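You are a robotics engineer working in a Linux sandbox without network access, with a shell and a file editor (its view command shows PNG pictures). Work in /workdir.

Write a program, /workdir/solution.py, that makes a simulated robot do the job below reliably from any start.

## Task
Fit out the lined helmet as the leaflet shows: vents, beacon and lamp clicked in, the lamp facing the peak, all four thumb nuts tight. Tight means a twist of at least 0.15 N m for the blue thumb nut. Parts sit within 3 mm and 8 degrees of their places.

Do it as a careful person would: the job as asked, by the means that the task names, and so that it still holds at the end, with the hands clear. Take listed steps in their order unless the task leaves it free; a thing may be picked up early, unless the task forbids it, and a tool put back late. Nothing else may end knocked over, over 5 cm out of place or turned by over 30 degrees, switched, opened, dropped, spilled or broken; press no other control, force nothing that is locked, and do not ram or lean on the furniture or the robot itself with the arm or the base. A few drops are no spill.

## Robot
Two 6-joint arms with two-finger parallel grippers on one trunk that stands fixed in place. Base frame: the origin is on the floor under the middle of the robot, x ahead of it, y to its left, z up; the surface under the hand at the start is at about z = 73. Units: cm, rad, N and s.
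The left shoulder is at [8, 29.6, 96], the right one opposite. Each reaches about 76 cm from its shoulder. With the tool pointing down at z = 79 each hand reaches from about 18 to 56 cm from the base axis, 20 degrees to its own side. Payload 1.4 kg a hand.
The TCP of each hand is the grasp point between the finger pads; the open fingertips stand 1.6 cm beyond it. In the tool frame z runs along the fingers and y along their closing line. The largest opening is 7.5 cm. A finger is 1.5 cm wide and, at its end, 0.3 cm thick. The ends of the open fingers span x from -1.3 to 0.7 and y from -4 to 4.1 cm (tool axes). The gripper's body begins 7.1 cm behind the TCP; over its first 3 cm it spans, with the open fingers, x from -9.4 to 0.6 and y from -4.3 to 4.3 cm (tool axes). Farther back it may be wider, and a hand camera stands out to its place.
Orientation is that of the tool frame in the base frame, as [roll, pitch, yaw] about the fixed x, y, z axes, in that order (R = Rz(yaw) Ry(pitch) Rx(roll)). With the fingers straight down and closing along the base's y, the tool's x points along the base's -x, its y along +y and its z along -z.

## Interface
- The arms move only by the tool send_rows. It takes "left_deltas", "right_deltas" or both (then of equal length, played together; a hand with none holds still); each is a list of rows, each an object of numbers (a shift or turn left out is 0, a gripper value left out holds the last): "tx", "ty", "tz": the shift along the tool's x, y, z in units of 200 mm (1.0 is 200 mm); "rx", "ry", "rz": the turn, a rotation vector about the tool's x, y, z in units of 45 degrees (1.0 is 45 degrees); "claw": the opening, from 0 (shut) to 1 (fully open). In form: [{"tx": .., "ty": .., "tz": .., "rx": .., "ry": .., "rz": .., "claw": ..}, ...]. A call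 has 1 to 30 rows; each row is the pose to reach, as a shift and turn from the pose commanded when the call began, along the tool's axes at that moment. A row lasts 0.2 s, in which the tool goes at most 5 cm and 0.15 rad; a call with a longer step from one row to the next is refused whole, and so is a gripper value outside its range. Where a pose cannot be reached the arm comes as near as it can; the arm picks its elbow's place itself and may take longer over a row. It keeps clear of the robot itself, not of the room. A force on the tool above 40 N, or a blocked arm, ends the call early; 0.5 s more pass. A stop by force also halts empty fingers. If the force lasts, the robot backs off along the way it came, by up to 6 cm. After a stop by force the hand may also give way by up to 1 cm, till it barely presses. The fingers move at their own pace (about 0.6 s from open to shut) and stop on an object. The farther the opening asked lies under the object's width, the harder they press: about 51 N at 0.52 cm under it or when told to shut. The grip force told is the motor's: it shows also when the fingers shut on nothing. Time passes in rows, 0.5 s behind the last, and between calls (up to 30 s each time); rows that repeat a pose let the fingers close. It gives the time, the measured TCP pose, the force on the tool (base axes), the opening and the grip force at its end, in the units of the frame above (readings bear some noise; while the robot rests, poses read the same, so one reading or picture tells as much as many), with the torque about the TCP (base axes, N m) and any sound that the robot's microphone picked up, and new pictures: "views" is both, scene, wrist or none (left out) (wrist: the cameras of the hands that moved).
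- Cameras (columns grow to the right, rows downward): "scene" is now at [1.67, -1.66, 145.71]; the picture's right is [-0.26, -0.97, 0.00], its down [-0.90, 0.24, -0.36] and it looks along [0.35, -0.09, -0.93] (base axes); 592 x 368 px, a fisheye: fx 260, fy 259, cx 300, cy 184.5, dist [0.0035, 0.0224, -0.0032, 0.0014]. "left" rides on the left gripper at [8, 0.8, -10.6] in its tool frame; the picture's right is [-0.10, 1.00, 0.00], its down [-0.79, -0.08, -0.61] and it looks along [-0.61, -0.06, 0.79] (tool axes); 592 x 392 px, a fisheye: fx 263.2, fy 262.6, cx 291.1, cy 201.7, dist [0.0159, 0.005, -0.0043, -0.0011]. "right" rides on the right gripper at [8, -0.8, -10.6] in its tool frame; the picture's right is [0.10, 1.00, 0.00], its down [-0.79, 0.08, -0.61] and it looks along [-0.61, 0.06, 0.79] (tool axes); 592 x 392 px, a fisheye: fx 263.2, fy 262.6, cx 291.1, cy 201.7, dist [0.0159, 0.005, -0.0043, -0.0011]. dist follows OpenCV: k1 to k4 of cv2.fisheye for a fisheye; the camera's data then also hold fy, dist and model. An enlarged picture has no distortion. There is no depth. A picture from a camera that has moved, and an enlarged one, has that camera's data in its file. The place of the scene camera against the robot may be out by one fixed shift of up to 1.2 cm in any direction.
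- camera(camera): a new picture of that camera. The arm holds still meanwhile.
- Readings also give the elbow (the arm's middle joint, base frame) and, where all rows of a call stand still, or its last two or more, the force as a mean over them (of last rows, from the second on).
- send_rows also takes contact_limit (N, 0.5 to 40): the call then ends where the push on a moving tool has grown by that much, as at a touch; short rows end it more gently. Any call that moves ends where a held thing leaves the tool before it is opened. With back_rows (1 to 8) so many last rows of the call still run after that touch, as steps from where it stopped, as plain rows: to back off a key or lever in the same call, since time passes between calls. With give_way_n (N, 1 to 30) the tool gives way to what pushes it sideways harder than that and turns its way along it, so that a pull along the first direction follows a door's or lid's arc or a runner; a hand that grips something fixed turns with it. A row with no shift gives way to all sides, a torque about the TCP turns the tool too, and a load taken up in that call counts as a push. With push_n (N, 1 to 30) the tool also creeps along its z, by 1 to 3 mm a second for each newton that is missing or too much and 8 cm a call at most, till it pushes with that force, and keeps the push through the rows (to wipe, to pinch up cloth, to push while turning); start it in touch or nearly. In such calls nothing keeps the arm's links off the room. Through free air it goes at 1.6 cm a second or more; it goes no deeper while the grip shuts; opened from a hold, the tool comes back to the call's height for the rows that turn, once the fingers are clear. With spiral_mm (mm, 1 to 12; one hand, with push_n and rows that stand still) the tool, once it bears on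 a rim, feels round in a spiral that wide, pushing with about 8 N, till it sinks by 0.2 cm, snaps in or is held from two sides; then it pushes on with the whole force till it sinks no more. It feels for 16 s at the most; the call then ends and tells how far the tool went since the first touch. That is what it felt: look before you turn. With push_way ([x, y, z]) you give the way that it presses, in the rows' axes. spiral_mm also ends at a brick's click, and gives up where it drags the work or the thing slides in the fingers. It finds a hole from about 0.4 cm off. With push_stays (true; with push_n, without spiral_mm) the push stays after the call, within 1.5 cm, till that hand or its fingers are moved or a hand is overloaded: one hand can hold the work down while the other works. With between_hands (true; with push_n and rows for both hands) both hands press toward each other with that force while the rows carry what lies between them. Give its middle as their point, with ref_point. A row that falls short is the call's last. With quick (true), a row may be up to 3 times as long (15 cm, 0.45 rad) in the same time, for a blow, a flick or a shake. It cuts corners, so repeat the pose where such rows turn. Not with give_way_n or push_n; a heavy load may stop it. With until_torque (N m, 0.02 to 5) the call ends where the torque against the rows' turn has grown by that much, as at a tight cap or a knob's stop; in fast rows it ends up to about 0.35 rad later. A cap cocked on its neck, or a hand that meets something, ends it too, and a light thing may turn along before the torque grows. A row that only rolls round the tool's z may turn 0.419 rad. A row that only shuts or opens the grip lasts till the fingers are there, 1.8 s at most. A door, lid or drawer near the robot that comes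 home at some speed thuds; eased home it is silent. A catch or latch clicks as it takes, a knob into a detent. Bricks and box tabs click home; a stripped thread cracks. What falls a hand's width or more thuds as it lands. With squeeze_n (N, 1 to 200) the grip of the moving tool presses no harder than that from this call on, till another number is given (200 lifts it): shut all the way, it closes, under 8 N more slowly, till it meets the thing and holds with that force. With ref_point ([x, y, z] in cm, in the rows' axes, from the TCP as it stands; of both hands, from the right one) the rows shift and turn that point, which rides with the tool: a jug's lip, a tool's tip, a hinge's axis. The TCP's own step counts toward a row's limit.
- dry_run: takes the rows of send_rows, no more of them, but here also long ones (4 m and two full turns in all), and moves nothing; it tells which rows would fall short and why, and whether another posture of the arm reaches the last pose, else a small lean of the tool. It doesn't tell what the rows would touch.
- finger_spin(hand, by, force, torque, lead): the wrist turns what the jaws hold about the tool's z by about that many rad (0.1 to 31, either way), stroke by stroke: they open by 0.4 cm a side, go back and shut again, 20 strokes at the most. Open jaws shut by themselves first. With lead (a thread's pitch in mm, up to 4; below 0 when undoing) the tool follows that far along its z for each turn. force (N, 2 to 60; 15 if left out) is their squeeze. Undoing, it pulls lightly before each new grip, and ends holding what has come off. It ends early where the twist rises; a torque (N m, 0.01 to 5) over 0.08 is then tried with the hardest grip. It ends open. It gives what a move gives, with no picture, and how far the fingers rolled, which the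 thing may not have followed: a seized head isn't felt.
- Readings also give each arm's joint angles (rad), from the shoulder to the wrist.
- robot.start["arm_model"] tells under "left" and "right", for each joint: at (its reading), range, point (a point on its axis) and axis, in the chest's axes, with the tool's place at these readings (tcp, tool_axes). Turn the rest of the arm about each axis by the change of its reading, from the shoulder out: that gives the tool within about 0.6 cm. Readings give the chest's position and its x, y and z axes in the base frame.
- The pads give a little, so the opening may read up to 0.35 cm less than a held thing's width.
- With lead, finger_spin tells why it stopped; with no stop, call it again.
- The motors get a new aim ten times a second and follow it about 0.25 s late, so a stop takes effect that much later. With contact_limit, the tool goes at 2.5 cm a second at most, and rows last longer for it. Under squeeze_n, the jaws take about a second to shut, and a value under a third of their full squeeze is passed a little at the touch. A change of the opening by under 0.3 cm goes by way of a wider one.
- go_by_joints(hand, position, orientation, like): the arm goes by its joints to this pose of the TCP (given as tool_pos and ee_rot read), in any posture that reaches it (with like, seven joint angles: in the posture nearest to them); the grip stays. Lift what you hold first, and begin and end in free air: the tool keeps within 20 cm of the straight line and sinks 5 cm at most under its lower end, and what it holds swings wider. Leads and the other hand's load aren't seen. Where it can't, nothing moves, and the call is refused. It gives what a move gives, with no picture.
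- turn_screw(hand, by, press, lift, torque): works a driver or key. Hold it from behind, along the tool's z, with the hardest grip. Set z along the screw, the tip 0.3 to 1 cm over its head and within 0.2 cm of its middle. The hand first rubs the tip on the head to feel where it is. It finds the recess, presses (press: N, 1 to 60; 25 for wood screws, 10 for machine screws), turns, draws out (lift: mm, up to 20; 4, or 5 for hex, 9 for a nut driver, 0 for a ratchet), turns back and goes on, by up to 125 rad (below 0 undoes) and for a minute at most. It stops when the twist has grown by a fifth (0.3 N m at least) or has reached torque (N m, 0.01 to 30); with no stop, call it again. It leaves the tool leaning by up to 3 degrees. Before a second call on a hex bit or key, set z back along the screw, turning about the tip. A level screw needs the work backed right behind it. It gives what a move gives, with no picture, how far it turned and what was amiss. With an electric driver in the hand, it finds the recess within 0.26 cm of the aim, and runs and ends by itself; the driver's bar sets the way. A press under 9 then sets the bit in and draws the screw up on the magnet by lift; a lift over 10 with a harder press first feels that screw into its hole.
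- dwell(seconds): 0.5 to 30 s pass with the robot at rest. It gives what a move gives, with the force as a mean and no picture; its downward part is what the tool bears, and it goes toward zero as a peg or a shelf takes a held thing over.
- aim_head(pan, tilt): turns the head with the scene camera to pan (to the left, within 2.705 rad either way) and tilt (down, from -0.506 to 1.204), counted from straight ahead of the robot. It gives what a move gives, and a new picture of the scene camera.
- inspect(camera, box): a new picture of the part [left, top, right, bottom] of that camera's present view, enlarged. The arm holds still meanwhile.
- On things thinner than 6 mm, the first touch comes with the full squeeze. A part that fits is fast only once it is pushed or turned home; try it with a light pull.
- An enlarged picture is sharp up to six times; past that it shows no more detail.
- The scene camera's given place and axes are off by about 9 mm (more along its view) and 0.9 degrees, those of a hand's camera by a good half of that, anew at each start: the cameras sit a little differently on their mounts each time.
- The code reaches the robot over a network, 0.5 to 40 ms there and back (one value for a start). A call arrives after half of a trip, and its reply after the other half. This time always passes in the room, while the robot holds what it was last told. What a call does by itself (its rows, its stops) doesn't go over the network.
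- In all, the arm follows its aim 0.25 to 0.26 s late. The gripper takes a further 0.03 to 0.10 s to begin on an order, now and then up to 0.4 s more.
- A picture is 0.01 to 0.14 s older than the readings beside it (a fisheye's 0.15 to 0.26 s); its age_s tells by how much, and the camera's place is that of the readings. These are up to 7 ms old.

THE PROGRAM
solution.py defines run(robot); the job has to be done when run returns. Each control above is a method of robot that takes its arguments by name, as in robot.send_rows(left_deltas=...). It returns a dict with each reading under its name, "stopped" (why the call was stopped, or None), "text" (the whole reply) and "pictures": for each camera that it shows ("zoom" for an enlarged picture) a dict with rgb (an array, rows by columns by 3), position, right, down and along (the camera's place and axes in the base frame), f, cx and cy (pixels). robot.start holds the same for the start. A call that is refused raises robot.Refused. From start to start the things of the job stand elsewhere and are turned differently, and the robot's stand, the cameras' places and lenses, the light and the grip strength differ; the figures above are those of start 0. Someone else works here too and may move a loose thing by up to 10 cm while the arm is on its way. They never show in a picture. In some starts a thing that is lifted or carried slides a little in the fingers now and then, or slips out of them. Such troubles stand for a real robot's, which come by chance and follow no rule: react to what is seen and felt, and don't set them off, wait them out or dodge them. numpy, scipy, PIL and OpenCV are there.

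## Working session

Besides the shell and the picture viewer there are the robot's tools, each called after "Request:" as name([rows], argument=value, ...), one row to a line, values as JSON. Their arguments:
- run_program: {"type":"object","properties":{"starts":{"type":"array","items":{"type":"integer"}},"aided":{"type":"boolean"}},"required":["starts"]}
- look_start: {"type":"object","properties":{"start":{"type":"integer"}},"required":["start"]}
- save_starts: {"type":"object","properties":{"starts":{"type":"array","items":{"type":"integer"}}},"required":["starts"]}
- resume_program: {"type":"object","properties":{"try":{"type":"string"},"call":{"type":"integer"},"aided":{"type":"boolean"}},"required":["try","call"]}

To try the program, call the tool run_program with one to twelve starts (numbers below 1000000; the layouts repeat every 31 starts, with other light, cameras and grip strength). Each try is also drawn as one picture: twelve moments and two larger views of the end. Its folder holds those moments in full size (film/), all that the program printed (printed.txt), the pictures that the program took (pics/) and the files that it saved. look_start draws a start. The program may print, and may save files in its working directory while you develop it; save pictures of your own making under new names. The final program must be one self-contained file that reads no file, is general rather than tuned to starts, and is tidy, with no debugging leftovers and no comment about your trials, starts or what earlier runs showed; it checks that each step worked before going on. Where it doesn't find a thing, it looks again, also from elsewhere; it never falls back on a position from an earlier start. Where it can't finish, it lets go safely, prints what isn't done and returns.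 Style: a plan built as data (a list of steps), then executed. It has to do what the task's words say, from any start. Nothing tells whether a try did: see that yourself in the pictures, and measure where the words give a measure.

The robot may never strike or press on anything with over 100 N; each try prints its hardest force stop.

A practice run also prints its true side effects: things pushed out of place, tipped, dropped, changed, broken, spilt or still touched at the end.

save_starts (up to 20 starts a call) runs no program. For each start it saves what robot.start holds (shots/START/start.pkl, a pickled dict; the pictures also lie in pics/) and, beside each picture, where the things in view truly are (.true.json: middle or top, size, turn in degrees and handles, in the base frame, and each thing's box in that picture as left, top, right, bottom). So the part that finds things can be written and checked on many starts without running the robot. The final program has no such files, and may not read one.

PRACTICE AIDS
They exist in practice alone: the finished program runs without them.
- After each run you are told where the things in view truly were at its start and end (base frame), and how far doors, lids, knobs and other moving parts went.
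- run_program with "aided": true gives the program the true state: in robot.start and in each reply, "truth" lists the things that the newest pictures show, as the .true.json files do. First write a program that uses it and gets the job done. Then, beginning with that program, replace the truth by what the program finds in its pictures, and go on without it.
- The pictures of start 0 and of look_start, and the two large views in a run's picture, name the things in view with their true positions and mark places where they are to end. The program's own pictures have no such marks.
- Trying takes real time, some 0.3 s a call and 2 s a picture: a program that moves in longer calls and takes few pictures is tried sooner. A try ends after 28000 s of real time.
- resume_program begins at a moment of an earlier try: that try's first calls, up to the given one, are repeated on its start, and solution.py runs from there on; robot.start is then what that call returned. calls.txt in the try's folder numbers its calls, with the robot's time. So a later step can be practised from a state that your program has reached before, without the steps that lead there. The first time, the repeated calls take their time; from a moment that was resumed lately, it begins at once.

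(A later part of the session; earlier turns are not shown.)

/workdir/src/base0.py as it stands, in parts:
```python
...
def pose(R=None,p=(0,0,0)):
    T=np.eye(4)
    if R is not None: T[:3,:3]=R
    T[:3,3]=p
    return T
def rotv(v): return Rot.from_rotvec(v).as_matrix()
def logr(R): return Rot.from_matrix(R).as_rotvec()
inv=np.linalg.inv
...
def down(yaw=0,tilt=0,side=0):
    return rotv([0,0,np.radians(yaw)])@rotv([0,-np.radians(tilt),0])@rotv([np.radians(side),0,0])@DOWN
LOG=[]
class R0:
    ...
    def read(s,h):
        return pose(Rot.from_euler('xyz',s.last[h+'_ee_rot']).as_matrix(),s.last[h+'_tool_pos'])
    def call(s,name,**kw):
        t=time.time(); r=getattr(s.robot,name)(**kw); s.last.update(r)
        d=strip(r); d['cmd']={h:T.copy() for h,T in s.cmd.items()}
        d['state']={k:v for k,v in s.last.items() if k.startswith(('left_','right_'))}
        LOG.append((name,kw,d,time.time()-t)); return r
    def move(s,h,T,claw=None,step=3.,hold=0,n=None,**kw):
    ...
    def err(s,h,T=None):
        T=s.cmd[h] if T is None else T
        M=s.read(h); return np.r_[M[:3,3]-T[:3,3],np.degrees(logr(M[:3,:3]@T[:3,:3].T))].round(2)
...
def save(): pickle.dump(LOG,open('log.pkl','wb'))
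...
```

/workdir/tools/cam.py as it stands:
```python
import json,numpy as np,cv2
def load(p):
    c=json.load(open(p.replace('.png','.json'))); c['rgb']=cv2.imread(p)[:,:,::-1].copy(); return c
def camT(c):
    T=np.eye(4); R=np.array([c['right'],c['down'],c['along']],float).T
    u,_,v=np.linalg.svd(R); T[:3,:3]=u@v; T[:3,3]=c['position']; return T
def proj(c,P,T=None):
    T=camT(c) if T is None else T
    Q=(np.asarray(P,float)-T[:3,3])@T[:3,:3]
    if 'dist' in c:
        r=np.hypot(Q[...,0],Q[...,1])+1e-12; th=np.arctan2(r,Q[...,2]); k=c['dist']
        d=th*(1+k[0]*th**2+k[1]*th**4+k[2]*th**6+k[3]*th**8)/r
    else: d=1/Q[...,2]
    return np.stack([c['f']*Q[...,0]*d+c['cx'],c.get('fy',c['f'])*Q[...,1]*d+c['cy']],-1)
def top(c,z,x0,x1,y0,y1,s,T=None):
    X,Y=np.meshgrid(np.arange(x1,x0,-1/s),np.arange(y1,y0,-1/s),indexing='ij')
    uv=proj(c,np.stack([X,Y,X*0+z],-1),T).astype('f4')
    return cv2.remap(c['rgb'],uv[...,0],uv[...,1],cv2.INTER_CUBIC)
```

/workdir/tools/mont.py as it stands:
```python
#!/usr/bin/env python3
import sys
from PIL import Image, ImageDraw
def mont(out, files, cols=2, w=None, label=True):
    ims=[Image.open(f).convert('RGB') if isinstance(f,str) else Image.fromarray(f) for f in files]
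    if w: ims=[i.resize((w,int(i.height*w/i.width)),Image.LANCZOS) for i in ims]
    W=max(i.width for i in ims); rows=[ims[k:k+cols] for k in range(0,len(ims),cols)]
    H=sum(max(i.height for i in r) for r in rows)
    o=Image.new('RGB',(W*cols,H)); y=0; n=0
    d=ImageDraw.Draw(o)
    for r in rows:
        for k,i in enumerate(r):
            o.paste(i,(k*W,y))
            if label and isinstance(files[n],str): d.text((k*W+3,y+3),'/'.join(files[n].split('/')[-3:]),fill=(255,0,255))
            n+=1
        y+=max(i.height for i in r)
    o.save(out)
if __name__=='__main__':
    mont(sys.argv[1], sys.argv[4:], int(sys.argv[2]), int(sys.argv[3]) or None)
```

View /workdir/tmp/a.png

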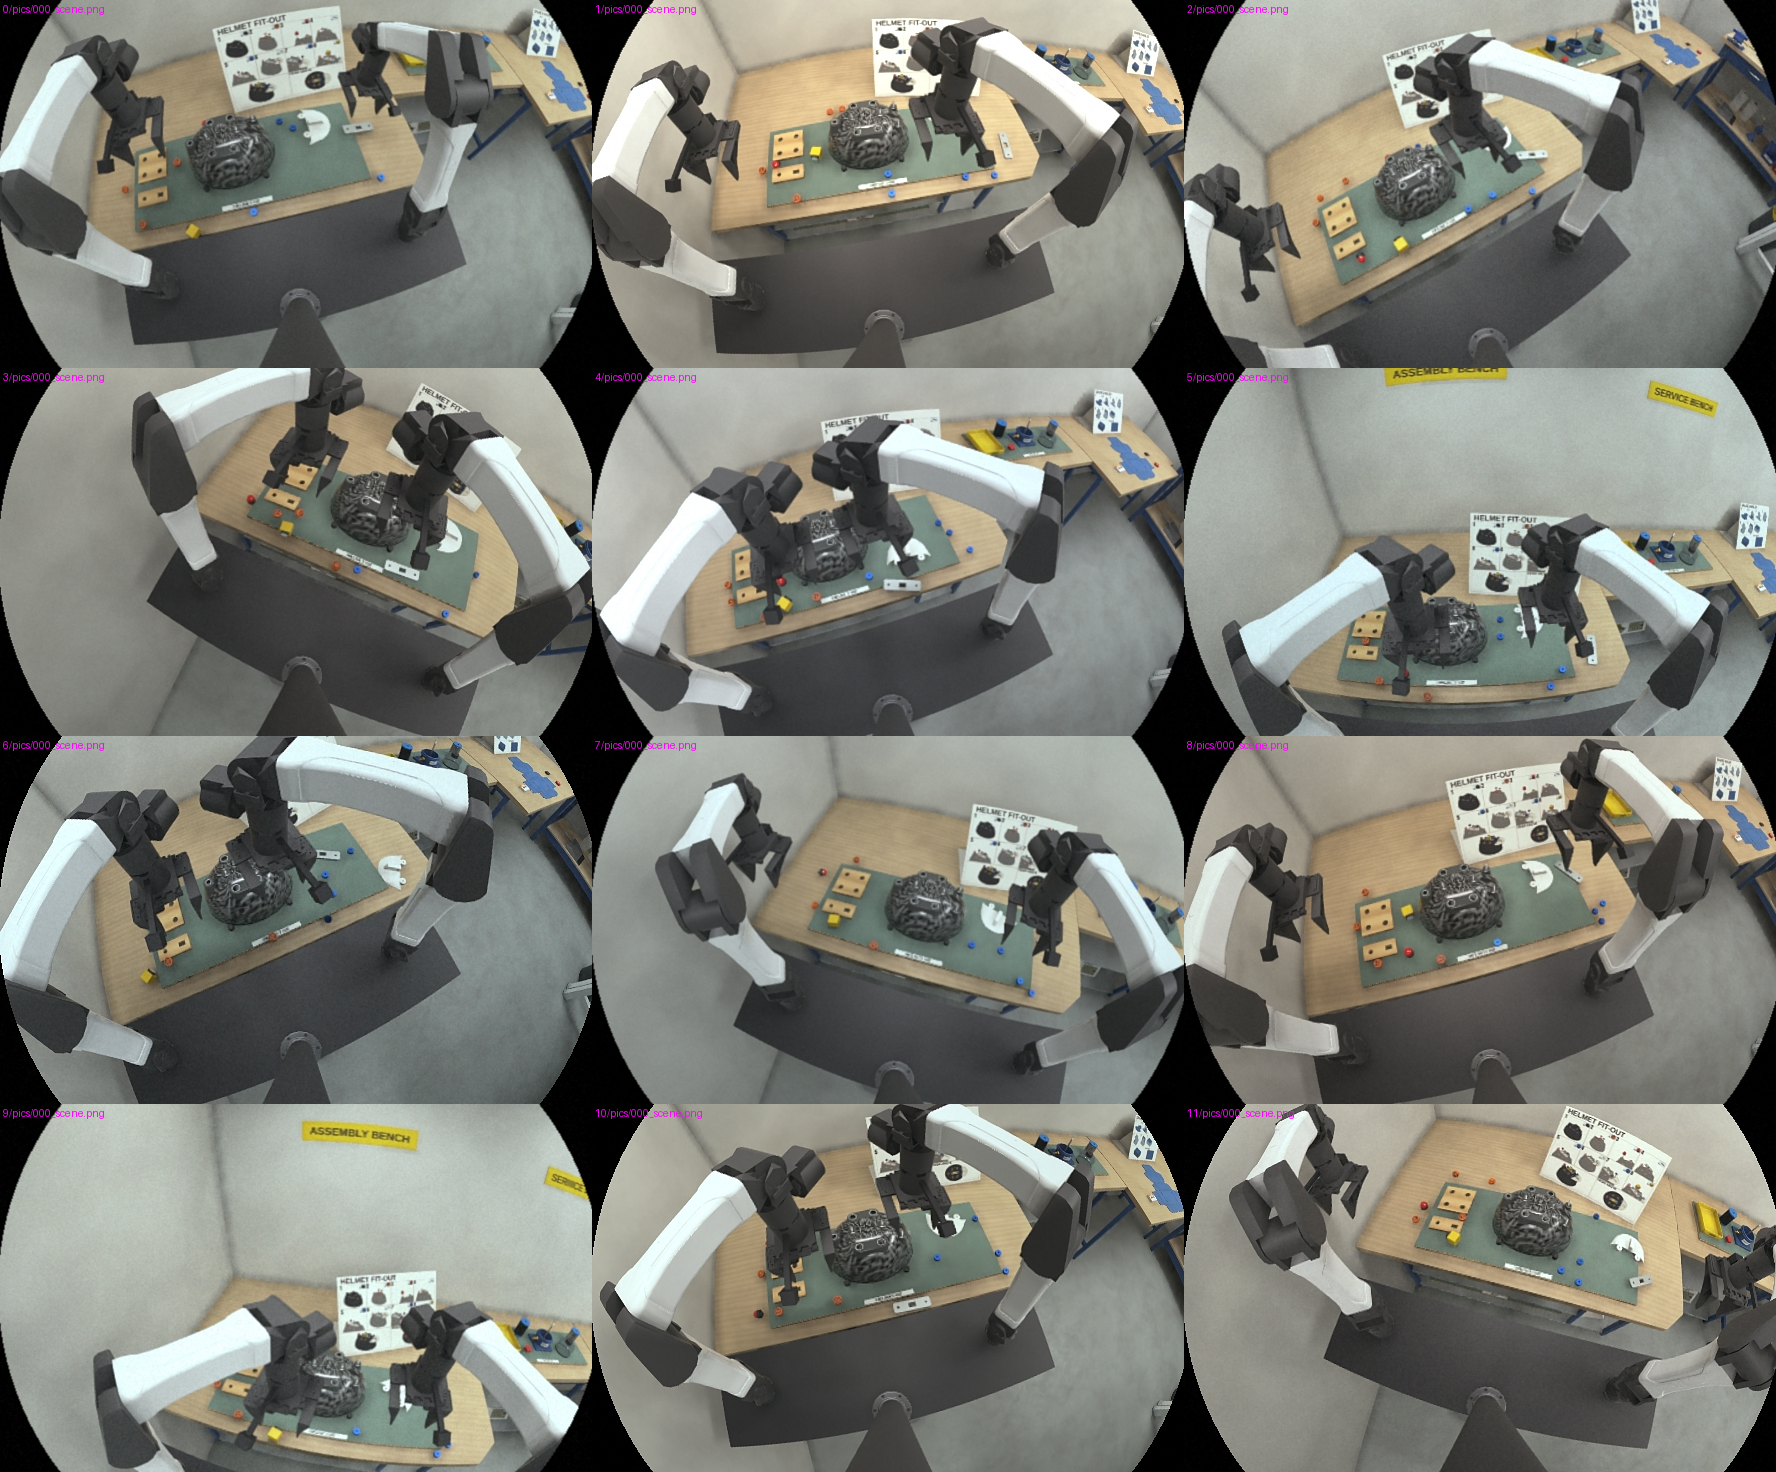

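```bash
cd /workdir; rm tmp/a.png; ls runs/003_start0/pics; python3 - <<'EOF'
import sys; sys.path.insert(0,'tools')
from cam import *; from mont import mont
o=[]
for s,b in ((0,(40,8)),(8,(40,-7))):
    c=load(f'runs/003_start{s}/pics/003_scene.png')
    im=top(c,73,b[0]-40,b[0]+70,b[1]-80,b[1]+80,4.5)
    for k in range(-80,81,10):
        cv2.line(im,(int((80-k)*4.5),0),(int((80-k)*4.5),999),(255,0,255),1); cv2.putText(im,str(k),(int((80-k)*4.5),12),0,.4,(255,255,0))
    for k in range(-40,71,10):
        cv2.line(im,(0,int((70-k)*4.5)),(999,int((70-k)*4.5)),(255,0,255),1); cv2.putText(im,str(k),(0,int((70-k)*4.5)),0,.4,(255,255,0))
    o+=[im]
mont('tmp/a.png',o+['runs/003_start0/pics/003_scene.png','runs/003_start8/pics/003_scene.png'],2,720)
EOF
```

```text
000_left.json
000_left.png
000_right.json
000_right.png
000_scene.json
000_scene.png
004_scene.json
004_scene.pngTraceback (most recent call last):
  File "<stdin>", line 5, in <module>
  File "/workdir/tools/cam.py", line 3, in load
    c=json.load(open(p.replace('.png','.json'))); c['rgb']=cv2.imread(p)[:,:,::-1].copy(); return c
                ~~~~^^^^^^^^^^^^^^^^^^^^^^^^^^^
FileNotFoundError: [Errno 2] No such file or directory: 'runs/003_start0/pics/003_scene.json'
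```

View /workdir/tmp/a.png

```text
The path /workdir/tmp/a.png does not exist. Please provide a valid path.
```

```bash
cd /workdir; python3 - <<'EOF'
import sys; sys.path.insert(0,'tools')
from cam import *; from mont import mont
o=[]
for s,b in ((0,(40,8)),(8,(40,-7))):
    c=load(f'runs/003_start{s}/pics/004_scene.png')
    im=top(c,73,b[0]-40,b[0]+70,b[1]-80,b[1]+80,4.5)
    for k in range(-80,81,10):
        cv2.line(im,(int((80-k)*4.5),0),(int((80-k)*4.5),999),(255,0,255),1); cv2.putText(im,str(k),(int((80-k)*4.5),12),0,.4,(255,255,0))
    for k in range(-40,71,10):
        cv2.line(im,(0,int((70-k)*4.5)),(999,int((70-k)*4.5)),(255,0,255),1); cv2.putText(im,str(k),(0,int((70-k)*4.5)),0,.4,(255,255,0))
    o+=[im]
mont('tmp/a.png',o+['runs/003_start0/pics/004_scene.png','runs/003_start8/pics/004_scene.png'],2,720)
EOF
```

```text
Traceback (most recent call last):
  File "<stdin>", line 5, in <module>
  File "/workdir/tools/cam.py", line 3, in load
    c=json.load(open(p.replace('.png','.json'))); c['rgb']=cv2.imread(p)[:,:,::-1].copy(); return c
                ~~~~^^^^^^^^^^^^^^^^^^^^^^^^^^^
FileNotFoundError: [Errno 2] No such file or directory: 'runs/003_start8/pics/004_scene.json'
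```

View /workdir/tmp/a.png

```text
The path /workdir/tmp/a.png does not exist. Please provide a valid path.
```

```bash
cd /workdir; python3 - <<'EOF'
import sys,glob; sys.path.insert(0,'tools')
from cam import *; from mont import mont
o=[];fs=[]
for s,b in ((0,(40,8)),(8,(40,-7))):
    fs+=[sorted(glob.glob(f'runs/003_start{s}/pics/*_scene.png'))[-1]]
    c=load(fs[-1])
    im=top(c,73,b[0]-40,b[0]+70,b[1]-80,b[1]+80,4.5)
    for k in range(-80,81,10):
        cv2.line(im,(int((80-k)*4.5),0),(int((80-k)*4.5),999),(255,0,255),1); cv2.putText(im,str(k),(int((80-k)*4.5),12),0,.4,(255,255,0))
    for k in range(-40,71,10):
        cv2.line(im,(0,int((70-k)*4.5)),(999,int((70-k)*4.5)),(255,0,255),1); cv2.putText(im,str(k),(0,int((70-k)*4.5)),0,.4,(255,255,0))
    o+=[im]
mont('tmp/a.png',o+fs,2,720)
EOF
```

```text
(no output)
```

View /workdir/tmp/a.png

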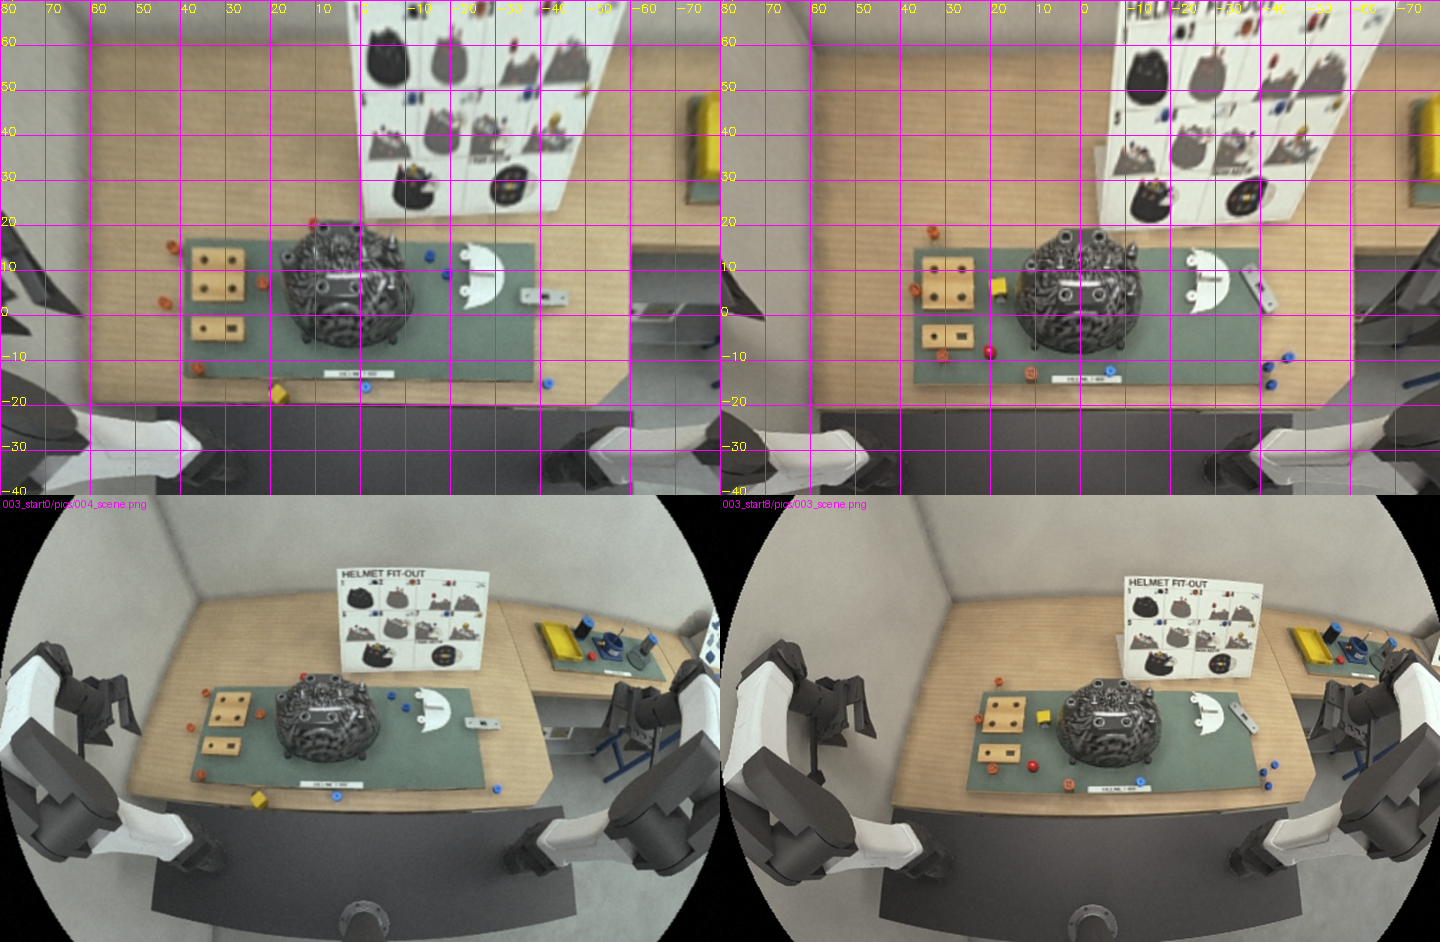

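```bash
cd /workdir; cat >> src/base0.py <<'EOF'
UPPER,FORE,CRANK,LINK3=26.39,25.225,0.2403,7.41
TCPW=np.array([4.44,0,16.62])
LIM=np.array([[-2.58309,3.01942],[-1.53589,2.05949],[0.03491,3.05433],[-1.53589,1.53589],[0.03491,3.10669],[-2.05949,2.05949]])
def fk(h,q,P=None):
    U,F,C,L,tx,tz=P if P is not None else (UPPER,FORE,CRANK,LINK3,TCPW[0],TCPW[2])
    s=1 if h=='right' else -1; a=q[1]+q[2]+q[3]; b=q[1]+q[2]-C
    Z=rotv([0,0,s*q[0]]); R=Z@rotv([0,a,0])@rotv([s*(q[4]-np.pi/2),0,0])@rotv([0,0,s*q[5]])
    return pose(R,np.array([6,-30*s,96])+Z@[2+U*np.sin(q[1])+F*np.sin(b)+L*np.sin(a),0,U*np.cos(q[1])+F*np.cos(b)+L*np.cos(a)]+R@[tx,0,tz])
def ik(h,T):
    s=1 if h=='right' else -1; R=T[:3,:3]; W=T[:3,3]-R@TCPW-[6,-30*s,96]
    psi=np.arctan2(W[1],W[0]); M=rotv([0,0,-psi])@R
    a=np.arctan2(M[0,2],M[2,2])%(2*np.pi); e=np.arcsin(-M[1,2]); g=np.arctan2(M[1,0],M[1,1])
    r=np.hypot(W[0],W[1])-2-LINK3*np.sin(a); z=W[2]-LINK3*np.cos(a)
    c=(r*r+z*z-UPPER**2-FORE**2)/(2*UPPER*FORE)
    if abs(c)>1: return None
    b=np.arccos(c); q2=np.arctan2(r,z)-np.arctan2(FORE*np.sin(b),UPPER+FORE*c)
    q=np.array([s*psi,q2,b+CRANK,a-q2-b-CRANK,np.pi/2+s*e,s*g])
    return q if (q>LIM[:,0]+.03).all() and (q<LIM[:,1]-.03).all() else None
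def q6(q): return np.delete(np.array(q,float),2)
def camT(c):
    u,_,v=np.linalg.svd(np.array([c['right'],c['down'],c['along']],float).T); return pose(u@v,c['position'])
def proj(c,P,T=None):
    T=camT(c) if T is None else T
    Q=(np.asarray(P,float)-T[:3,3])@T[:3,:3]
    if 'dist' in c:
        r=np.hypot(Q[...,0],Q[...,1])+1e-12; th=np.arctan2(r,Q[...,2]); k=c['dist']
        d=th*(1+k[0]*th**2+k[1]*th**4+k[2]*th**6+k[3]*th**8)/r
    else: d=1/Q[...,2]
    return np.stack([c['f']*Q[...,0]*d+c['cx'],c.get('fy',c['f'])*Q[...,1]*d+c['cy']],-1)
EOF
python3 - <<'EOF'
import sys; sys.path.insert(0,'src')
from base0 import *
from scipy.optimize import least_squares
D=[]
for s in range(16):
    st=pickle.load(open(f'shots/{s}/start.pkl','rb'))
    for h in ('left','right'):
        m=st['arm_model'][h]; D.append((h,q6(m['at']),np.array(m['tcp'])+[0,0,96],np.array(m['tool_axes']).T))
        c=st['pictures'][h]; T=pose(Rot.from_euler('xyz',st[h+'_ee_rot']).as_matrix(),st[h+'_tool_pos']); X=inv(T)@camT(c)
        if s<5: print(s,h,X[:3,3],np.degrees(logr(X[:3,:3])),c['f'],c['fy'],c['cx'],c['cy'],c['dist'],c['rgb'].shape)
    c=st['pictures']['scene']
    if s<5: print(c['f'],c['rgb'].shape,c['position'])
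f=lambda P:np.concatenate([fk(h,q,P)[:3,3]-p for h,q,p,R in D])
r=least_squares(f,[26.4,25.2,.24,7.4,4.45,16.6]); print(r.x,np.abs(r.fun).max())
print(max(np.abs(fk(h,q)[:3,:3]-R).max() for h,q,p,R in D), np.abs(f(None)).max())
h,q,_,_=D[1]; print(ik(h,fk(h,q))-q)
EOF
```

```text
0 left [  7.958   0.704 -10.64 ] [-28.48  -31.291  91.692] 263.2 262.6 291.1 201.7 [ 0.016  0.005 -0.004 -0.001] (392, 592, 3)
0 right [  7.957  -0.758 -10.649] [-30.559 -27.611  80.966] 263.2 262.6 291.1 201.7 [ 0.016  0.005 -0.004 -0.001] (392, 592, 3)
260.0 (368, 592, 3) [  1.67  -1.66 145.71]
1 left [  7.938   0.832 -10.661] [-28.425 -31.392  91.697] 263.2 262.6 291.1 201.7 [ 0.016  0.005 -0.004 -0.001] (392, 592, 3)
1 right [  7.94   -0.807 -10.635] [-30.607 -27.773  81.004] 263.2 262.6 291.1 201.7 [ 0.016  0.005 -0.004 -0.001] (392, 592, 3)
260.0 (368, 592, 3) [  2.39  -1.45 146.17]
2 left [  7.996   0.695 -10.682] [-28.434 -31.392  91.759] 263.2 262.6 291.1 201.7 [ 0.016  0.005 -0.004 -0.001] (392, 592, 3)
2 right [  7.931  -0.778 -10.633] [-30.569 -27.728  81.067] 263.2 262.6 291.1 201.7 [ 0.016  0.005 -0.004 -0.001] (392, 592, 3)
260.0 (368, 592, 3) [  1.96  -4.02 146.61]
3 left [  7.901   0.796 -10.635] [-28.53  -31.376  91.664] 263.2 262.6 291.1 201.7 [ 0.016  0.005 -0.004 -0.001] (392, 592, 3)
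3 right [  7.945  -0.775 -10.635] [-30.575 -27.811  81.076] 263.2 262.6 291.1 201.7 [ 0.016  0.005 -0.004 -0.001] (392, 592, 3)
260.0 (368, 592, 3) [  1.25   2.82 145.71]
4 left [  7.94    0.711 -10.648] [-28.439 -31.411  91.805] 263.2 262.6 291.1 201.7 [ 0.016  0.005 -0.004 -0.001] (392, 592, 3)
4 right [  7.944  -0.793 -10.657] [-30.625 -27.794  81.172] 263.2 262.6 291.1 201.7 [ 0.016  0.005 -0.004 -0.001] (392, 592, 3)
260.0 (368, 592, 3) [  2.64  -2.43 146.58]
[26.4   25.226  0.241  7.248  4.399 16.793] 0.007399163566113032
0.00020312078311161136 0.051486329248099594
[ 0. -0.  0. -0.  0.  0.]
```

```bash
cd /workdir; sed -i 's/UPPER,FORE,CRANK,LINK3=.*/UPPER,FORE,CRANK,LINK3=26.4,25.226,0.2405,7.4/; s/TCPW=np.array(\[4.44,0,16.62\])/TCPW=np.array([4.4,0,16.64])/' src/base0.py
cat >> src/base0.py <<'EOF'
def truth(robot): return robot.start['truth']
def zoom(r,h,P,half,c=None):
    c0=r.robot.start['pictures'][h]
    T0=pose(Rot.from_euler('xyz',r.robot.start[h+'_ee_rot']).as_matrix(),r.robot.start[h+'_tool_pos'])
    u=proj(c0,P,r.read(h)@inv(T0)@camT(c0))
    u=np.clip(u,half,[592-half,392-half])
    return r.call('inspect',camera=h,box=[int(u[0]-half),int(u[1]-half),int(u[0]+half),int(u[1]+half)])
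EOF
cat src/base0.py > solution.py; cat >> solution.py <<'EOF'
def run(robot):
    t0=time.time(); r=R0(robot)
    H=np.array([t['centre'] for t in truth(robot) if t['name']=='lined helmet'][0])
    park={'left':pose(down(0,20),[25,36,100]),'right':pose(down(-20,20),[25,-45,100])}
    for h in park: r.move(h,park[h])
    x=r.call('aim_head',pan=0,tilt=1.0)
    u=proj(x['pictures']['scene'],[H[0],H[1],86])
    r.call('inspect',camera='scene',box=[int(u[0]-50),int(u[1]-50),int(u[0]+50),int(u[1]+50)])
    rng=np.random.default_rng(0)
    for h,sg in (('left',1),('right',-1)):
        n=0; cand=[]
        while len(cand)<14:
            R=down(rng.uniform(-130,130),rng.uniform(-30,35),rng.uniform(-35,35))
            tgt=np.array([H[0],H[1],88.]); p=tgt-R@[rng.uniform(3,6),rng.uniform(-2,2),rng.uniform(6,12)]
            T=pose(R,p); q=ik(h,T)
            if q is None or p[2]<95 or (T@[10,0,-9,1])[2]<94 or (T@[-9.4,0,-7,1])[2]<95: continue
            cand.append((q[5],T))
        for _,T in sorted(cand,key=lambda a:a[0]):
            x=r.move(h,T,hold=2,views='wrist')
            print(h,r.err(h),x[h+'_ft_force'],x[h+'_joint angles'])
            if x['stopped']: r.cmd[h]=r.read(h)
            zoom(r,h,tgt,140)
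        r.move(h,park[h])
    print([(l[0][:3],round(l[3],1)) for l in LOG]); print(time.time()-t0)
    save()
EOF
```

```text
(no output)
```

Request:
run_program(starts=[15,46], aided=true)

```text
start 15: the program ran to its end; ended at 72 s after 62 calls; force stops 0; side effects: none; picture: runs/004_start15/film.png
truly, at the start (base frame, cm): lamp rail middle [31.8, -42.0, 74.3], turned -88.0 degrees; helmet peak middle [43.4, -35.0, 75.7], turned -158.0 degrees; vent plug middle [23.2, 25.8, 75.1], turned 164.0 degrees; vent plug middle [27.2, 39.8, 73.9], turned -109.0 degrees; vent plug middle [23.1, 34.8, 75.1], turned -88.0 degrees; red beacon middle [36.1, 37.6, 74.7], turned 75.0 degrees; blue thumb nut middle [24.2, -10.0, 74.9], turned -100.0 degrees; blue thumb nut middle [42.3, -21.9, 74.9], turned -114.0 degrees; blue thumb nut middle [37.0, -24.1, 74.9], turned -177.0 degrees; blue thumb nut middle [23.4, -16.2, 74.9], turned 91.0 degrees; helmet lamp middle [30.6, 20.0, 76.1], turned 88.0 degrees; lined helmet middle [37.5, 0.0, 81.9], turned -90.0 degrees; helmet kit board middle [35.0, -2.0, 74.4], turned -90.0 degrees
truly, at the end (base frame, cm): lamp rail middle [31.8, -42.0, 74.3], turned -88.0 degrees; helmet peak middle [43.4, -35.0, 75.7], turned -158.0 degrees; vent plug middle [23.2, 25.8, 75.1], turned 164.0 degrees; vent plug middle [27.2, 39.8, 73.9], turned -109.0 degrees; vent plug middle [23.1, 34.8, 75.1], turned -88.0 degrees; vent plug middle [51.5, -4.1, 73.9], turned -172.0 degrees; red beacon middle [36.1, 37.6, 74.7], turned 75.0 degrees; blue thumb nut middle [24.2, -10.0, 74.9], turned -100.0 degrees; blue thumb nut middle [42.3, -21.9, 74.9], turned -114.0 degrees; blue thumb nut middle [37.0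, -24.1, 74.9], turned -177.0 degrees; blue thumb nut middle [23.4, -16.2, 74.9], turned 91.0 degrees; helmet lamp middle [30.6, 20.0, 76.1], turned 88.0 degrees; lined helmet middle [37.5, 0.0, 81.9], turned -90.0 degrees
 -0.14] [1.4, -0.3, 1.1] [0.75, 0.08, 0.0, 1.792, 1.019, 1.824, 2.009]
right [-0.02 -0.41 -0.12  0.29 -0.35 -0.38] [-2.9, -3.0, -2.3] [0.745, 0.38, 0.0, 1.344, 1.031, 1.363, -0.778]
right [ 0.04 -0.02 -0.04 -0.12  0.25  0.17] [1.6, 2.2, 1.4] [0.955, 0.044, 0.0, 2.019, 0.405, 1.723, -0.565]
right [-0.18 -0.17  0.02 -0.25 -0.75  0.12] [-3.2, -1.4, -1.4] [0.614, 0.483, 0.0, 1.241, 1.072, 1.232, -0.34]
right [-0.04 -0.05  0.12 -0.24 -0.25  0.42] [-3.8, -2.1, -0.6] [0.463, 0.632, 0.0, 1.103, 1.173, 1.173, 0.188]
right [-0.08  0.07 -0.04  0.11  0.04  0.24] [-5.5, -11.5, -4.6] [1.037, 0.733, 0.0, 0.895, 1.311, 2.114, 0.278]
right [-0.02 -0.09 -0.12 -0.32 -0.06  0.17] [-3.9, -2.0, -2.7] [0.641, 0.724, 0.0, 0.738, 1.471, 1.524, 0.422]
right [-0.03  0.05 -0.22  0.05  0.31  0.11] [3.3, 2.3, 0.6] [0.866, 0.623, 0.0, 1.031, 1.26, 1.93, 0.517]
right [-0.06 -0.   -0.16 -0.52 -0.1   0.44] [2.0, 2.4, 1.5] [0.815, 0.529, 0.0, 1.237, 1.044, 1.852, 0.62]
right [-0.13 -0.04  0.1   0.23 -0.07  0.49] [-2.4, -2.6, -1.8] [0.803, 0.611, 0.0, 1.002, 1.347, 1.878, 1.04]
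right [-0.01  0.05  0.08  0.05 -0.19  0.44] [0.3, 0.6, 2.0] [0.644, 0.66, 0.0, 0.906, 1.501, 1.686, 1.26]
right [ 0.04 -0.05 -0.19  0.08  0.23 -0.  ] [3.2, 1.2, 1.2] [0.716, 0.564, 0.0, 1.096, 1.442, 1.88, 1.691]
right [ 0.08  0.03 -0.13 -0.03  0.33  0.07] [2.3, 2.2, 2.9] [0.813, 0.332, 0.0, 1.389, 1.246, 2.002, 1.864]
right [-0.01  0.01  0.25 -0.26 -0.5   0.38] [-2.4, 0.1, 0.1] [0.372, 0.382, 0.0, 1.487, 1.234, 1.272, 1.937]
right [-0.02  0.06  0.09  0.31  0.02  0.22] [-2.6, -2.6, -2.4] [0.827, 0.297, 0.0, 1.482, 1.264, 1.909, 2.004]
[('sta', 0), ('sen', 1.1), ('sen', 1.4), ('aim', 1.7), ('ins', 0.9), ('sen', 4.4), ('ins', 2.1), ('sen', 3.4), ('ins', 1.1), ('sen', 1.7), ('ins', 0.8), ('sen', 1.8), ('ins', 0.9), ('sen', 2.0), ('ins', 0.9), ('sen', 2.1), ('ins', 1.2), ('sen', 3.0), ('ins', 1.0), ('sen', 2.2), ('ins', 0.9), ('sen', 1.6), ('ins', 1.5), ('sen', 2.0), ('ins', 0.9), ('sen', 3.6), ('ins', 2.2), ('sen', 2.8), ('ins', 1.1), ('sen', 2.8), ('ins', 1.4), ('sen', 3.0), ('ins', 1.9), ('sen', 2.2), ('sen', 3.7), ('ins', 1.2), ('sen', 2.1), ('ins', 1.0), ('sen', 2.4), ('ins', 0.9), ('sen', 2.4), ('ins', 1.4), ('sen', 2.5), ('ins', 0.8), ('sen', 2.2), ('ins', 0.8), ('sen', 1.9), ('ins', 1.0), ('sen', 1.7), ('ins', 0.8), ('sen', 1.7), ('ins', 0.9), ('sen', 1.9), ('ins', 0.8), ('sen', 2.2), ('ins', 0.9), ('sen', 1.6), ('ins', 0.8), ('sen', 3.0), ('ins', 1.7), ('sen', 3.1), ('ins', 1.1), ('sen', 2.5)]
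110.66496396064758

start 46: the program ran to its end; ended at 70 s after 62 calls; force stops 0; side effects: none; picture: runs/004_start46/film.png
truly, at the start (base frame, cm): lamp rail middle [31.8, -42.0, 74.3], turned -88.0 degrees; helmet peak middle [43.4, -35.0, 75.7], turned -158.0 degrees; vent plug middle [23.2, 25.8, 75.1], turned 164.0 degrees; vent plug middle [27.2, 39.8, 73.9], turned -109.0 degrees; vent plug middle [23.1, 34.8, 75.1], turned -88.0 degrees; red beacon middle [36.1, 37.6, 74.7], turned 75.0 degrees; blue thumb nut middle [24.2, -10.0, 74.9], turned -100.0 degrees; blue thumb nut middle [42.3, -21.9, 74.9], turned -114.0 degrees; blue thumb nut middle [37.0, -24.1, 74.9], turned -177.0 degrees; blue thumb nut middle [23.4, -16.2, 74.9], turned 91.0 degrees; helmet lamp middle [30.6, 19.9, 76.1], turned 88.0 degrees; lined helmet middle [37.5, 0.0, 81.9], turned -90.0 degrees; helmet kit board middle [35.0, -2.0, 74.4], turned -90.0 degrees
truly, at the end (base frame, cm): lamp rail middle [31.8, -42.0, 74.3], turned -88.0 degrees; helmet peak middle [43.4, -35.0, 75.7], turned -158.0 degrees; vent plug middle [23.2, 25.8, 75.1], turned 164.0 degrees; vent plug middle [27.2, 39.8, 73.9], turned -109.0 degrees; vent plug middle [23.1, 34.8, 75.1], turned -88.0 degrees; vent plug middle [51.5, -4.1, 73.9], turned -172.0 degrees; red beacon middle [36.1, 37.6, 74.7], turned 75.0 degrees; blue thumb nut middle [24.2, -10.0, 74.9], turned -100.0 degrees; blue thumb nut middle [42.3, -21.9, 74.9], turned -114.0 degrees; blue thumb nut middle [37.0, -24.1, 74.9], turned -177.0 degrees; blue thumb nut middle [23.4, -16.2, 74.9], turned 91.0 degrees; helmet lamp middle [30.6, 19.9, 76.1], turned 88.0 degrees; lined helmet middle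 [37.5, 0.0, 81.9], turned -90.0 degrees
.29] [2.9, -4.2, 0.0] [0.754, 0.075, 0.0, 1.801, 1.011, 1.826, 2.011]
right [-0.05 -0.01  0.1  -0.11 -0.25 -0.57] [-1.8, -1.3, 0.0] [0.756, 0.398, 0.0, 1.311, 1.052, 1.372, -0.768]
right [ 0.05  0.1   0.   -0.29  0.25  0.34] [2.3, 1.9, 0.8] [0.958, 0.049, 0.0, 2.012, 0.408, 1.724, -0.567]
right [-0.13 -0.02  0.19 -0.1  -0.54  0.13] [-4.5, -2.0, -4.2] [0.614, 0.492, 0.0, 1.222, 1.084, 1.227, -0.339]
right [-0.11  0.    0.14 -0.05 -0.49  0.15] [-2.6, -1.8, -1.7] [0.464, 0.621, 0.0, 1.119, 1.161, 1.173, 0.194]
right [-0.03 -0.    0.15  0.03  0.36  0.3 ] [-1.5, -1.9, -1.3] [1.033, 0.737, 0.0, 0.881, 1.323, 2.11, 0.276]
right [-0.05  0.04 -0.26 -0.26 -0.05  0.24] [2.2, 0.7, 0.7] [0.642, 0.724, 0.0, 0.744, 1.464, 1.524, 0.424]
right [-0.03  0.02 -0.12 -0.1   0.25  0.1 ] [1.8, 1.4, 0.6] [0.867, 0.625, 0.0, 1.026, 1.267, 1.934, 0.515]
right [ 0.04 -0.   -0.17 -0.5   0.14  0.29] [2.4, 3.9, 1.2] [0.813, 0.534, 0.0, 1.23, 1.049, 1.85, 0.621]
right [-0.12 -0.07  0.02  0.07  0.16  0.3 ] [-3.3, -2.3, -2.0] [0.801, 0.618, 0.0, 0.995, 1.354, 1.876, 1.042]
right [-0.05  0.04  0.11 -0.03 -0.48  0.28] [-1.7, -1.7, -1.3] [0.646, 0.654, 0.0, 0.913, 1.497, 1.691, 1.265]
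right [ 0.15  0.11 -0.11  0.11  0.18  0.24] [1.9, 2.6, 0.3] [0.717, 0.572, 0.0, 1.082, 1.445, 1.88, 1.688]
right [ 0.13  0.15 -0.13  0.16  0.18  0.15] [2.9, 1.9, 0.7] [0.815, 0.333, 0.0, 1.389, 1.243, 2.002, 1.864]
right [ 0.05 -0.01  0.32 -0.14 -0.34  0.2 ] [0.1, 0.1, 1.2] [0.37, 0.386, 0.0, 1.482, 1.237, 1.269, 1.937]
right [-0.06  0.1   0.1   0.29  0.07  0.15] [-1.5, -1.6, -0.8] [0.827, 0.298, 0.0, 1.477, 1.267, 1.909, 2.005]
[('sta', 0), ('sen', 1.2), ('sen', 1.8), ('aim', 1.7), ('ins', 0.8), ('sen', 5.2), ('ins', 2.4), ('sen', 2.2), ('ins', 1.1), ('sen', 1.7), ('ins', 0.8), ('sen', 1.9), ('ins', 0.7), ('sen', 2.2), ('ins', 0.8), ('sen', 2.2), ('ins', 1.6), ('sen', 2.4), ('ins', 1.0), ('sen', 2.2), ('ins', 0.9), ('sen', 1.6), ('ins', 1.2), ('sen', 1.8), ('ins', 0.8), ('sen', 2.6), ('ins', 2.4), ('sen', 2.6), ('ins', 1.2), ('sen', 2.5), ('ins', 1.3), ('sen', 2.7), ('ins', 2.3), ('sen', 1.9), ('sen', 4.2), ('ins', 1.4), ('sen', 2.0), ('ins', 0.9), ('sen', 2.8), ('ins', 0.9), ('sen', 2.0), ('ins', 1.2), ('sen', 2.4), ('ins', 0.9), ('sen', 1.9), ('ins', 0.8), ('sen', 2.1), ('ins', 1.0), ('sen', 1.4), ('ins', 0.7), ('sen', 1.8), ('ins', 0.7), ('sen', 1.9), ('ins', 0.8), ('sen', 1.9), ('ins', 1.0), ('sen', 1.6), ('ins', 0.7), ('sen', 2.2), ('ins', 1.3), ('sen', 2.6), ('ins', 1.4), ('sen', 2.8)]
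106.87591910362244
```

```bash
cd /workdir; ls runs/004_start15/ runs/004_start15/pics | head -30 | tr '\n' ' '; P=runs/004_start15/pics; python3 tools/mont.py tmp/a.png 3 0 $(ls $P/*zoom.png | sed -n '1p;3p;7p;12p;18p;26p')
```

```text
runs/004_start15/: calls.txt film film.png log.pkl pics printed.txt solution.py  runs/004_start15/pics: 000_left.json 000_left.png 000_right.json 000_right.png 000_scene.json 000_scene.png 004_scene.json 004_scene.png 005_zoom.json 005_zoom.png 006_left.json 006_left.png 007_zoom.json 007_zoom.png 008_left.json 008_left.png 010_zoom.json 010_zoom.png 011_left.json 011_left.png 
```

View /workdir/tmp/a.png

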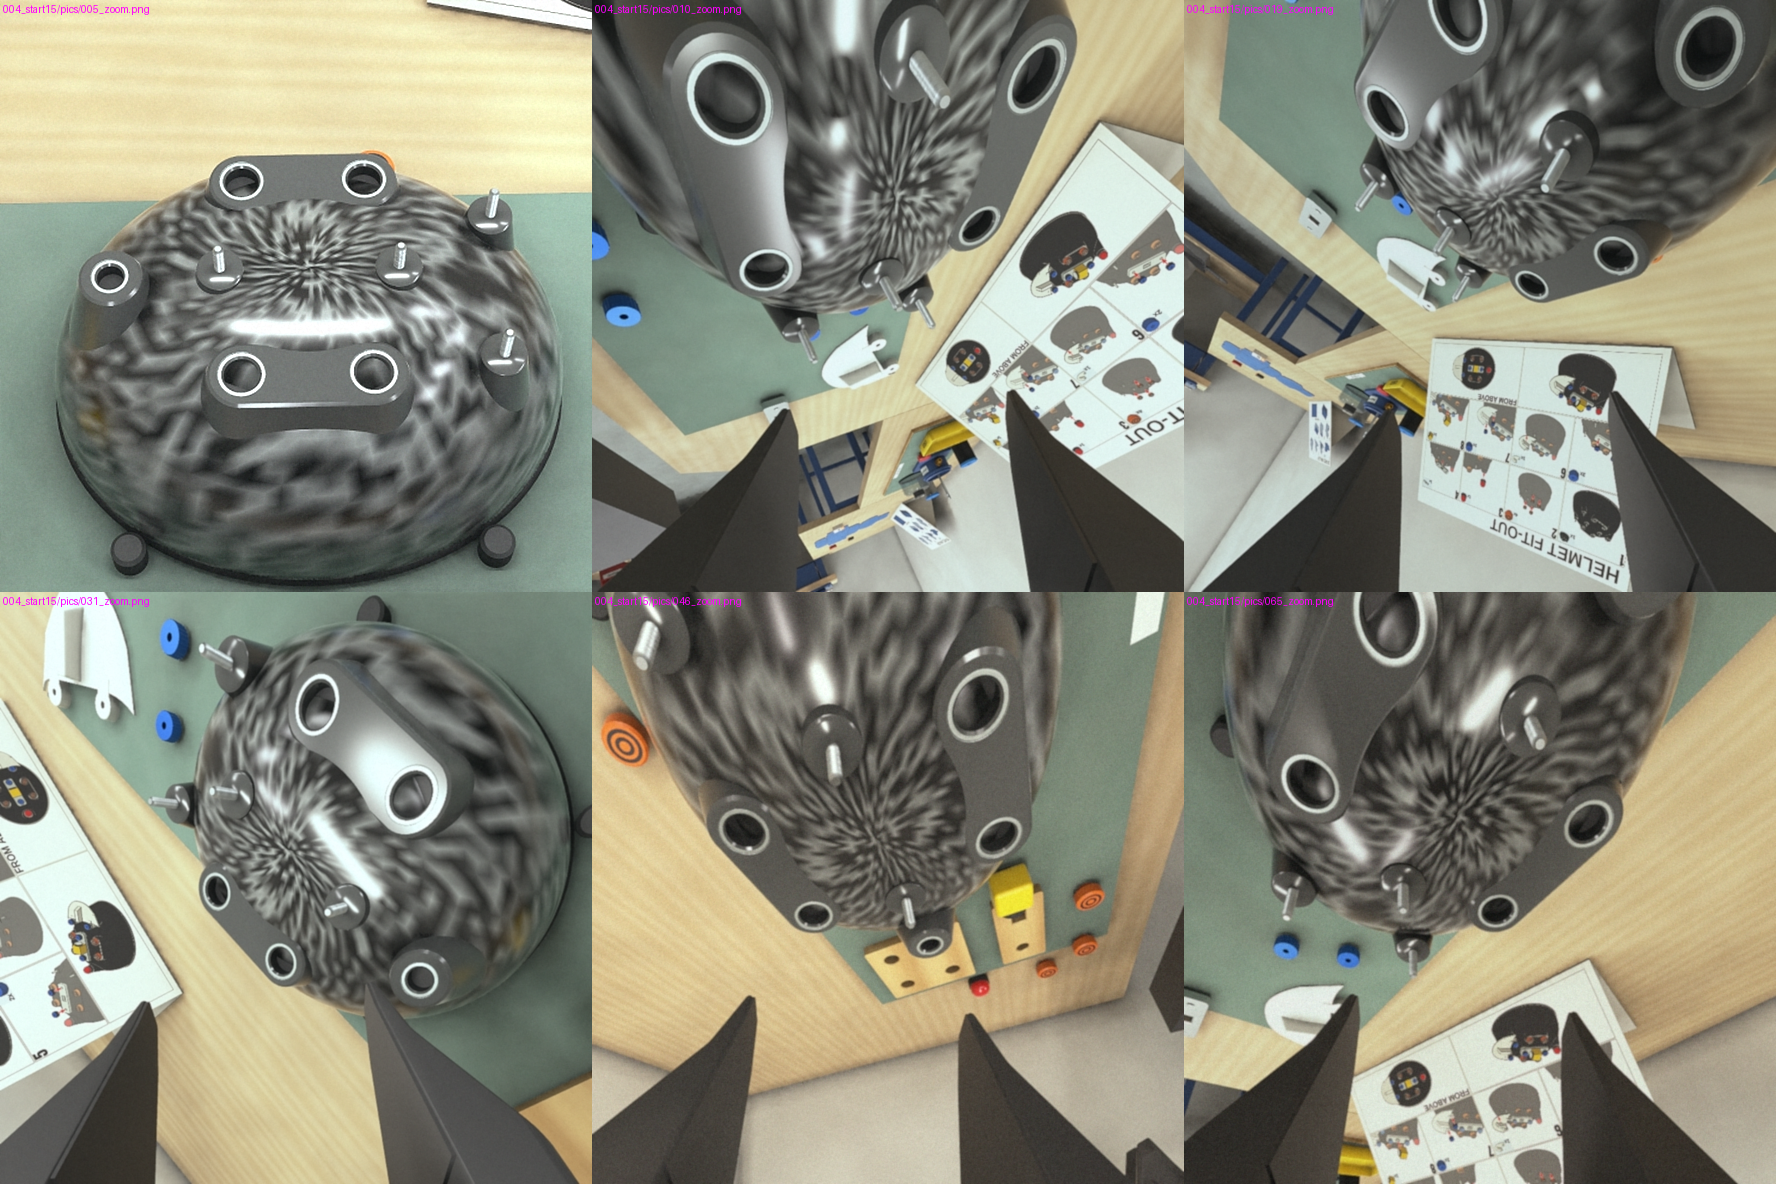

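```bash
cd /workdir; cat > tools/data.py <<'EOF'
import sys,glob,json; sys.path.insert(0,'/workdir/src'); sys.path.insert(0,'/workdir/tools')
from base0 import *
from mont import mont
from scipy.ndimage import map_coordinates
from scipy.optimize import least_squares
def pics(run):
    L=pickle.load(open(f'runs/{run}/log.pkl','rb')); fs=[f for f in sorted(glob.glob(f'runs/{run}/pics/*.png')) if '/000_' not in f]; out=[]
    for name,kw,d,_ in L[1:]:
        for k,c in d['pictures'].items():
            c=dict(c); c['file']=fs[len(out)]; assert k in c['file']; c['rgb']=cv2.imread(c['file'])[:,:,::-1].copy(); c['cam']=kw.get('camera',k); c['zoom']=k=='zoom'; c['kw']=kw
            h=c['cam']
            if h!='scene':
                s=d['state']; c['q']=q6(s[h+'_joint angles']); c['tool']=pose(Rot.from_euler('xyz',s[h+'_ee_rot']).as_matrix(),s[h+'_tool_pos']); c['width']=s[h+'_width']; c['force']=s[h+'_ft_force'];c['torque']=s[h+'_torque']; c['cmd']=d['cmd'][h]
            out.append(c)
    return out,L
def ray(c,uv,T=None):
    T=camT(c) if T is None else T; uv=np.asarray(uv,float)
    d=np.stack([(uv[...,0]-c['cx'])/c['f'],(uv[...,1]-c['cy'])/c.get('fy',c['f']),np.ones(uv.shape[:-1])],-1); return T[:3,3],d@T[:3,:3].T
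def onz(c,uv,z,T=None):
    o,d=ray(c,uv,T); return o+d*((z-o[2])/d[...,2:])
def dT(x): return pose(rotv(x[3:6]),x[:3])
EOF
cat > tools/ba.py <<'EOF'
from data import *
def rings(g,n=40):
    a=np.arange(n)*2*np.pi/n; e=np.c_[np.cos(a),np.sin(a),0*a]; t=np.c_[-np.sin(a),np.cos(a),0*a]
    C=[(sx*g[0],sy*g[1],g[2]) for sx in(-1,1) for sy in (-1,1)]+[(0,g[3],g[4])]; r=[g[5]]*4+[g[6]]
    return np.concatenate([np.array(c)+q*e for c,q in zip(C,r)]),np.tile(t,(5,1))
def ridge(c,g,T,rng):
    P,t=rings(g); u=proj(c,P,T); d=proj(c,P+.01*t,T)-u; n=np.c_[d[:,1],-d[:,0]]; n/=np.linalg.norm(n,axis=1)[:,None]
    G=c['rgb'].min(2).astype('f4'); s=np.arange(-rng-8,rng+8.01,.25)
    rad=np.cross(t,[0,0,1]); w=np.abs(((proj(c,P+.085*rad,T)-u)*n).sum(1)).clip(.8,7)
    S=u[:,None]+n[:,None]*s[None,:,None]
    f=lambda k:map_coordinates(G,(S+(n*k[:,None])[:,None])[...,::-1].transpose(2,0,1),order=1)
    sc=(f(w-.7)-f(w+.7))+(f(-w+.7)-f(-w-.7)); sc[:,np.abs(s)>rng]=0
    k=sc.argmax(1); ok=(sc.max(1)>40)&(u>8).all(1)&(u<np.array(G.shape[::-1])-8).all(1)&(((P-T[:3,3])@T[:3,2])>1)
    i=np.arange(len(k)); a,b,e=sc[i,k-2],sc[i,k],sc[i,np.minimum(k+2,len(s)-1)]
    off=s[k]+np.clip(.25*(a-e)/(a-2*b+e-1e-6),-.5,.5)
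    return u+n*off[:,None],n,ok
def coarse(c,g,T):
    G=c['rgb'].min(2).astype('f4'); Rg=np.clip(cv2.GaussianBlur(G,(0,0),1.5)-cv2.GaussianBlur(G,(0,0),4),-20,30); Rg=cv2.GaussianBlur(Rg,(0,0),1)
    P,t=rings(g,16); rs=np.random.default_rng(0); mu=np.zeros((1,6)); sd=np.array([.6,.6,.6,.04,.04,.04])*(1 if c['cam']!='scene' else np.array([1,1,1,.25,.25,.25]))
    Q=(P-T[:3,3])@T[:3,:3]; m=Q.mean(0)
    for it in range(7):
        X=mu[rs.integers(len(mu),size=20000 if it==0 else 4000)]; X=X+rs.normal(size=X.shape)*sd*(1 if it==0 else .3*.7**it)
        u=proj(c,np.einsum('nij,pj->npi',rotv(X[:,3:]),Q-m)+m+X[:,None,:3],np.eye(4)).astype('f4')
        s=cv2.remap(Rg,u[...,0],u[...,1],cv2.INTER_LINEAR).mean(1); mu=X[np.argsort(-s)[:100>>(it//2)]]
    D=pose(None,m)@dT(mu[0])@pose(None,-m); return T@inv(D),s.max()
def fit(c,g,T,rngs=(6,4,2)):
    for rng in rngs:
        v,n,ok=ridge(c,g,T,rng); P=rings(g)[0]
        if ok.sum()<30: return T,0,9
        r=least_squares(lambda x:((proj(c,P,T@dT(x))-v)*n).sum(1)[ok],np.zeros(6),loss='cauchy',f_scale=rng/4); T=T@dT(r.x)
    return T,ok.sum(),np.median(np.abs(r.fun))
if __name__=='__main__':
    C,L=pics('004_start15')
    print(onz(C[1],[[241,181],[364,178],[241,373],[374,371],[109,276]],87.3)-[37.5,0,0])
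    print(onz(C[1],[[218,249],[401,246],[494,191],[508,333]],89.6)-[37.5,0,0])
    print([(c['kw']['box'],c['f'],c['cx'],c['cy']) for c in C if c['zoom']][:4])
EOF
cd /workdir; python3 tools/ba.py
```

```text
[[ 5.455  2.849 87.3  ]
 [ 5.618 -3.083 87.3  ]
 [-4.757  2.64  87.3  ]
 [-4.669 -3.279 87.3  ]
 [ 0.208  8.851 87.3  ]]
[[ 0.289  3.699 89.6  ]
 [ 0.432 -4.544 89.6  ]
 [ 3.376 -8.946 89.6  ]
 [-3.974 -9.03  89.6  ]]
[([249, 151, 349, 251], 1485.7, 301.9, 196.4), ([152, 0, 432, 280], 394.6, 293.3, 443.0), ([143, 0, 423, 280], 393.9, 317.8, 445.3), ([172, 0, 452, 280], 390.0, 239.4, 448.7)]
```

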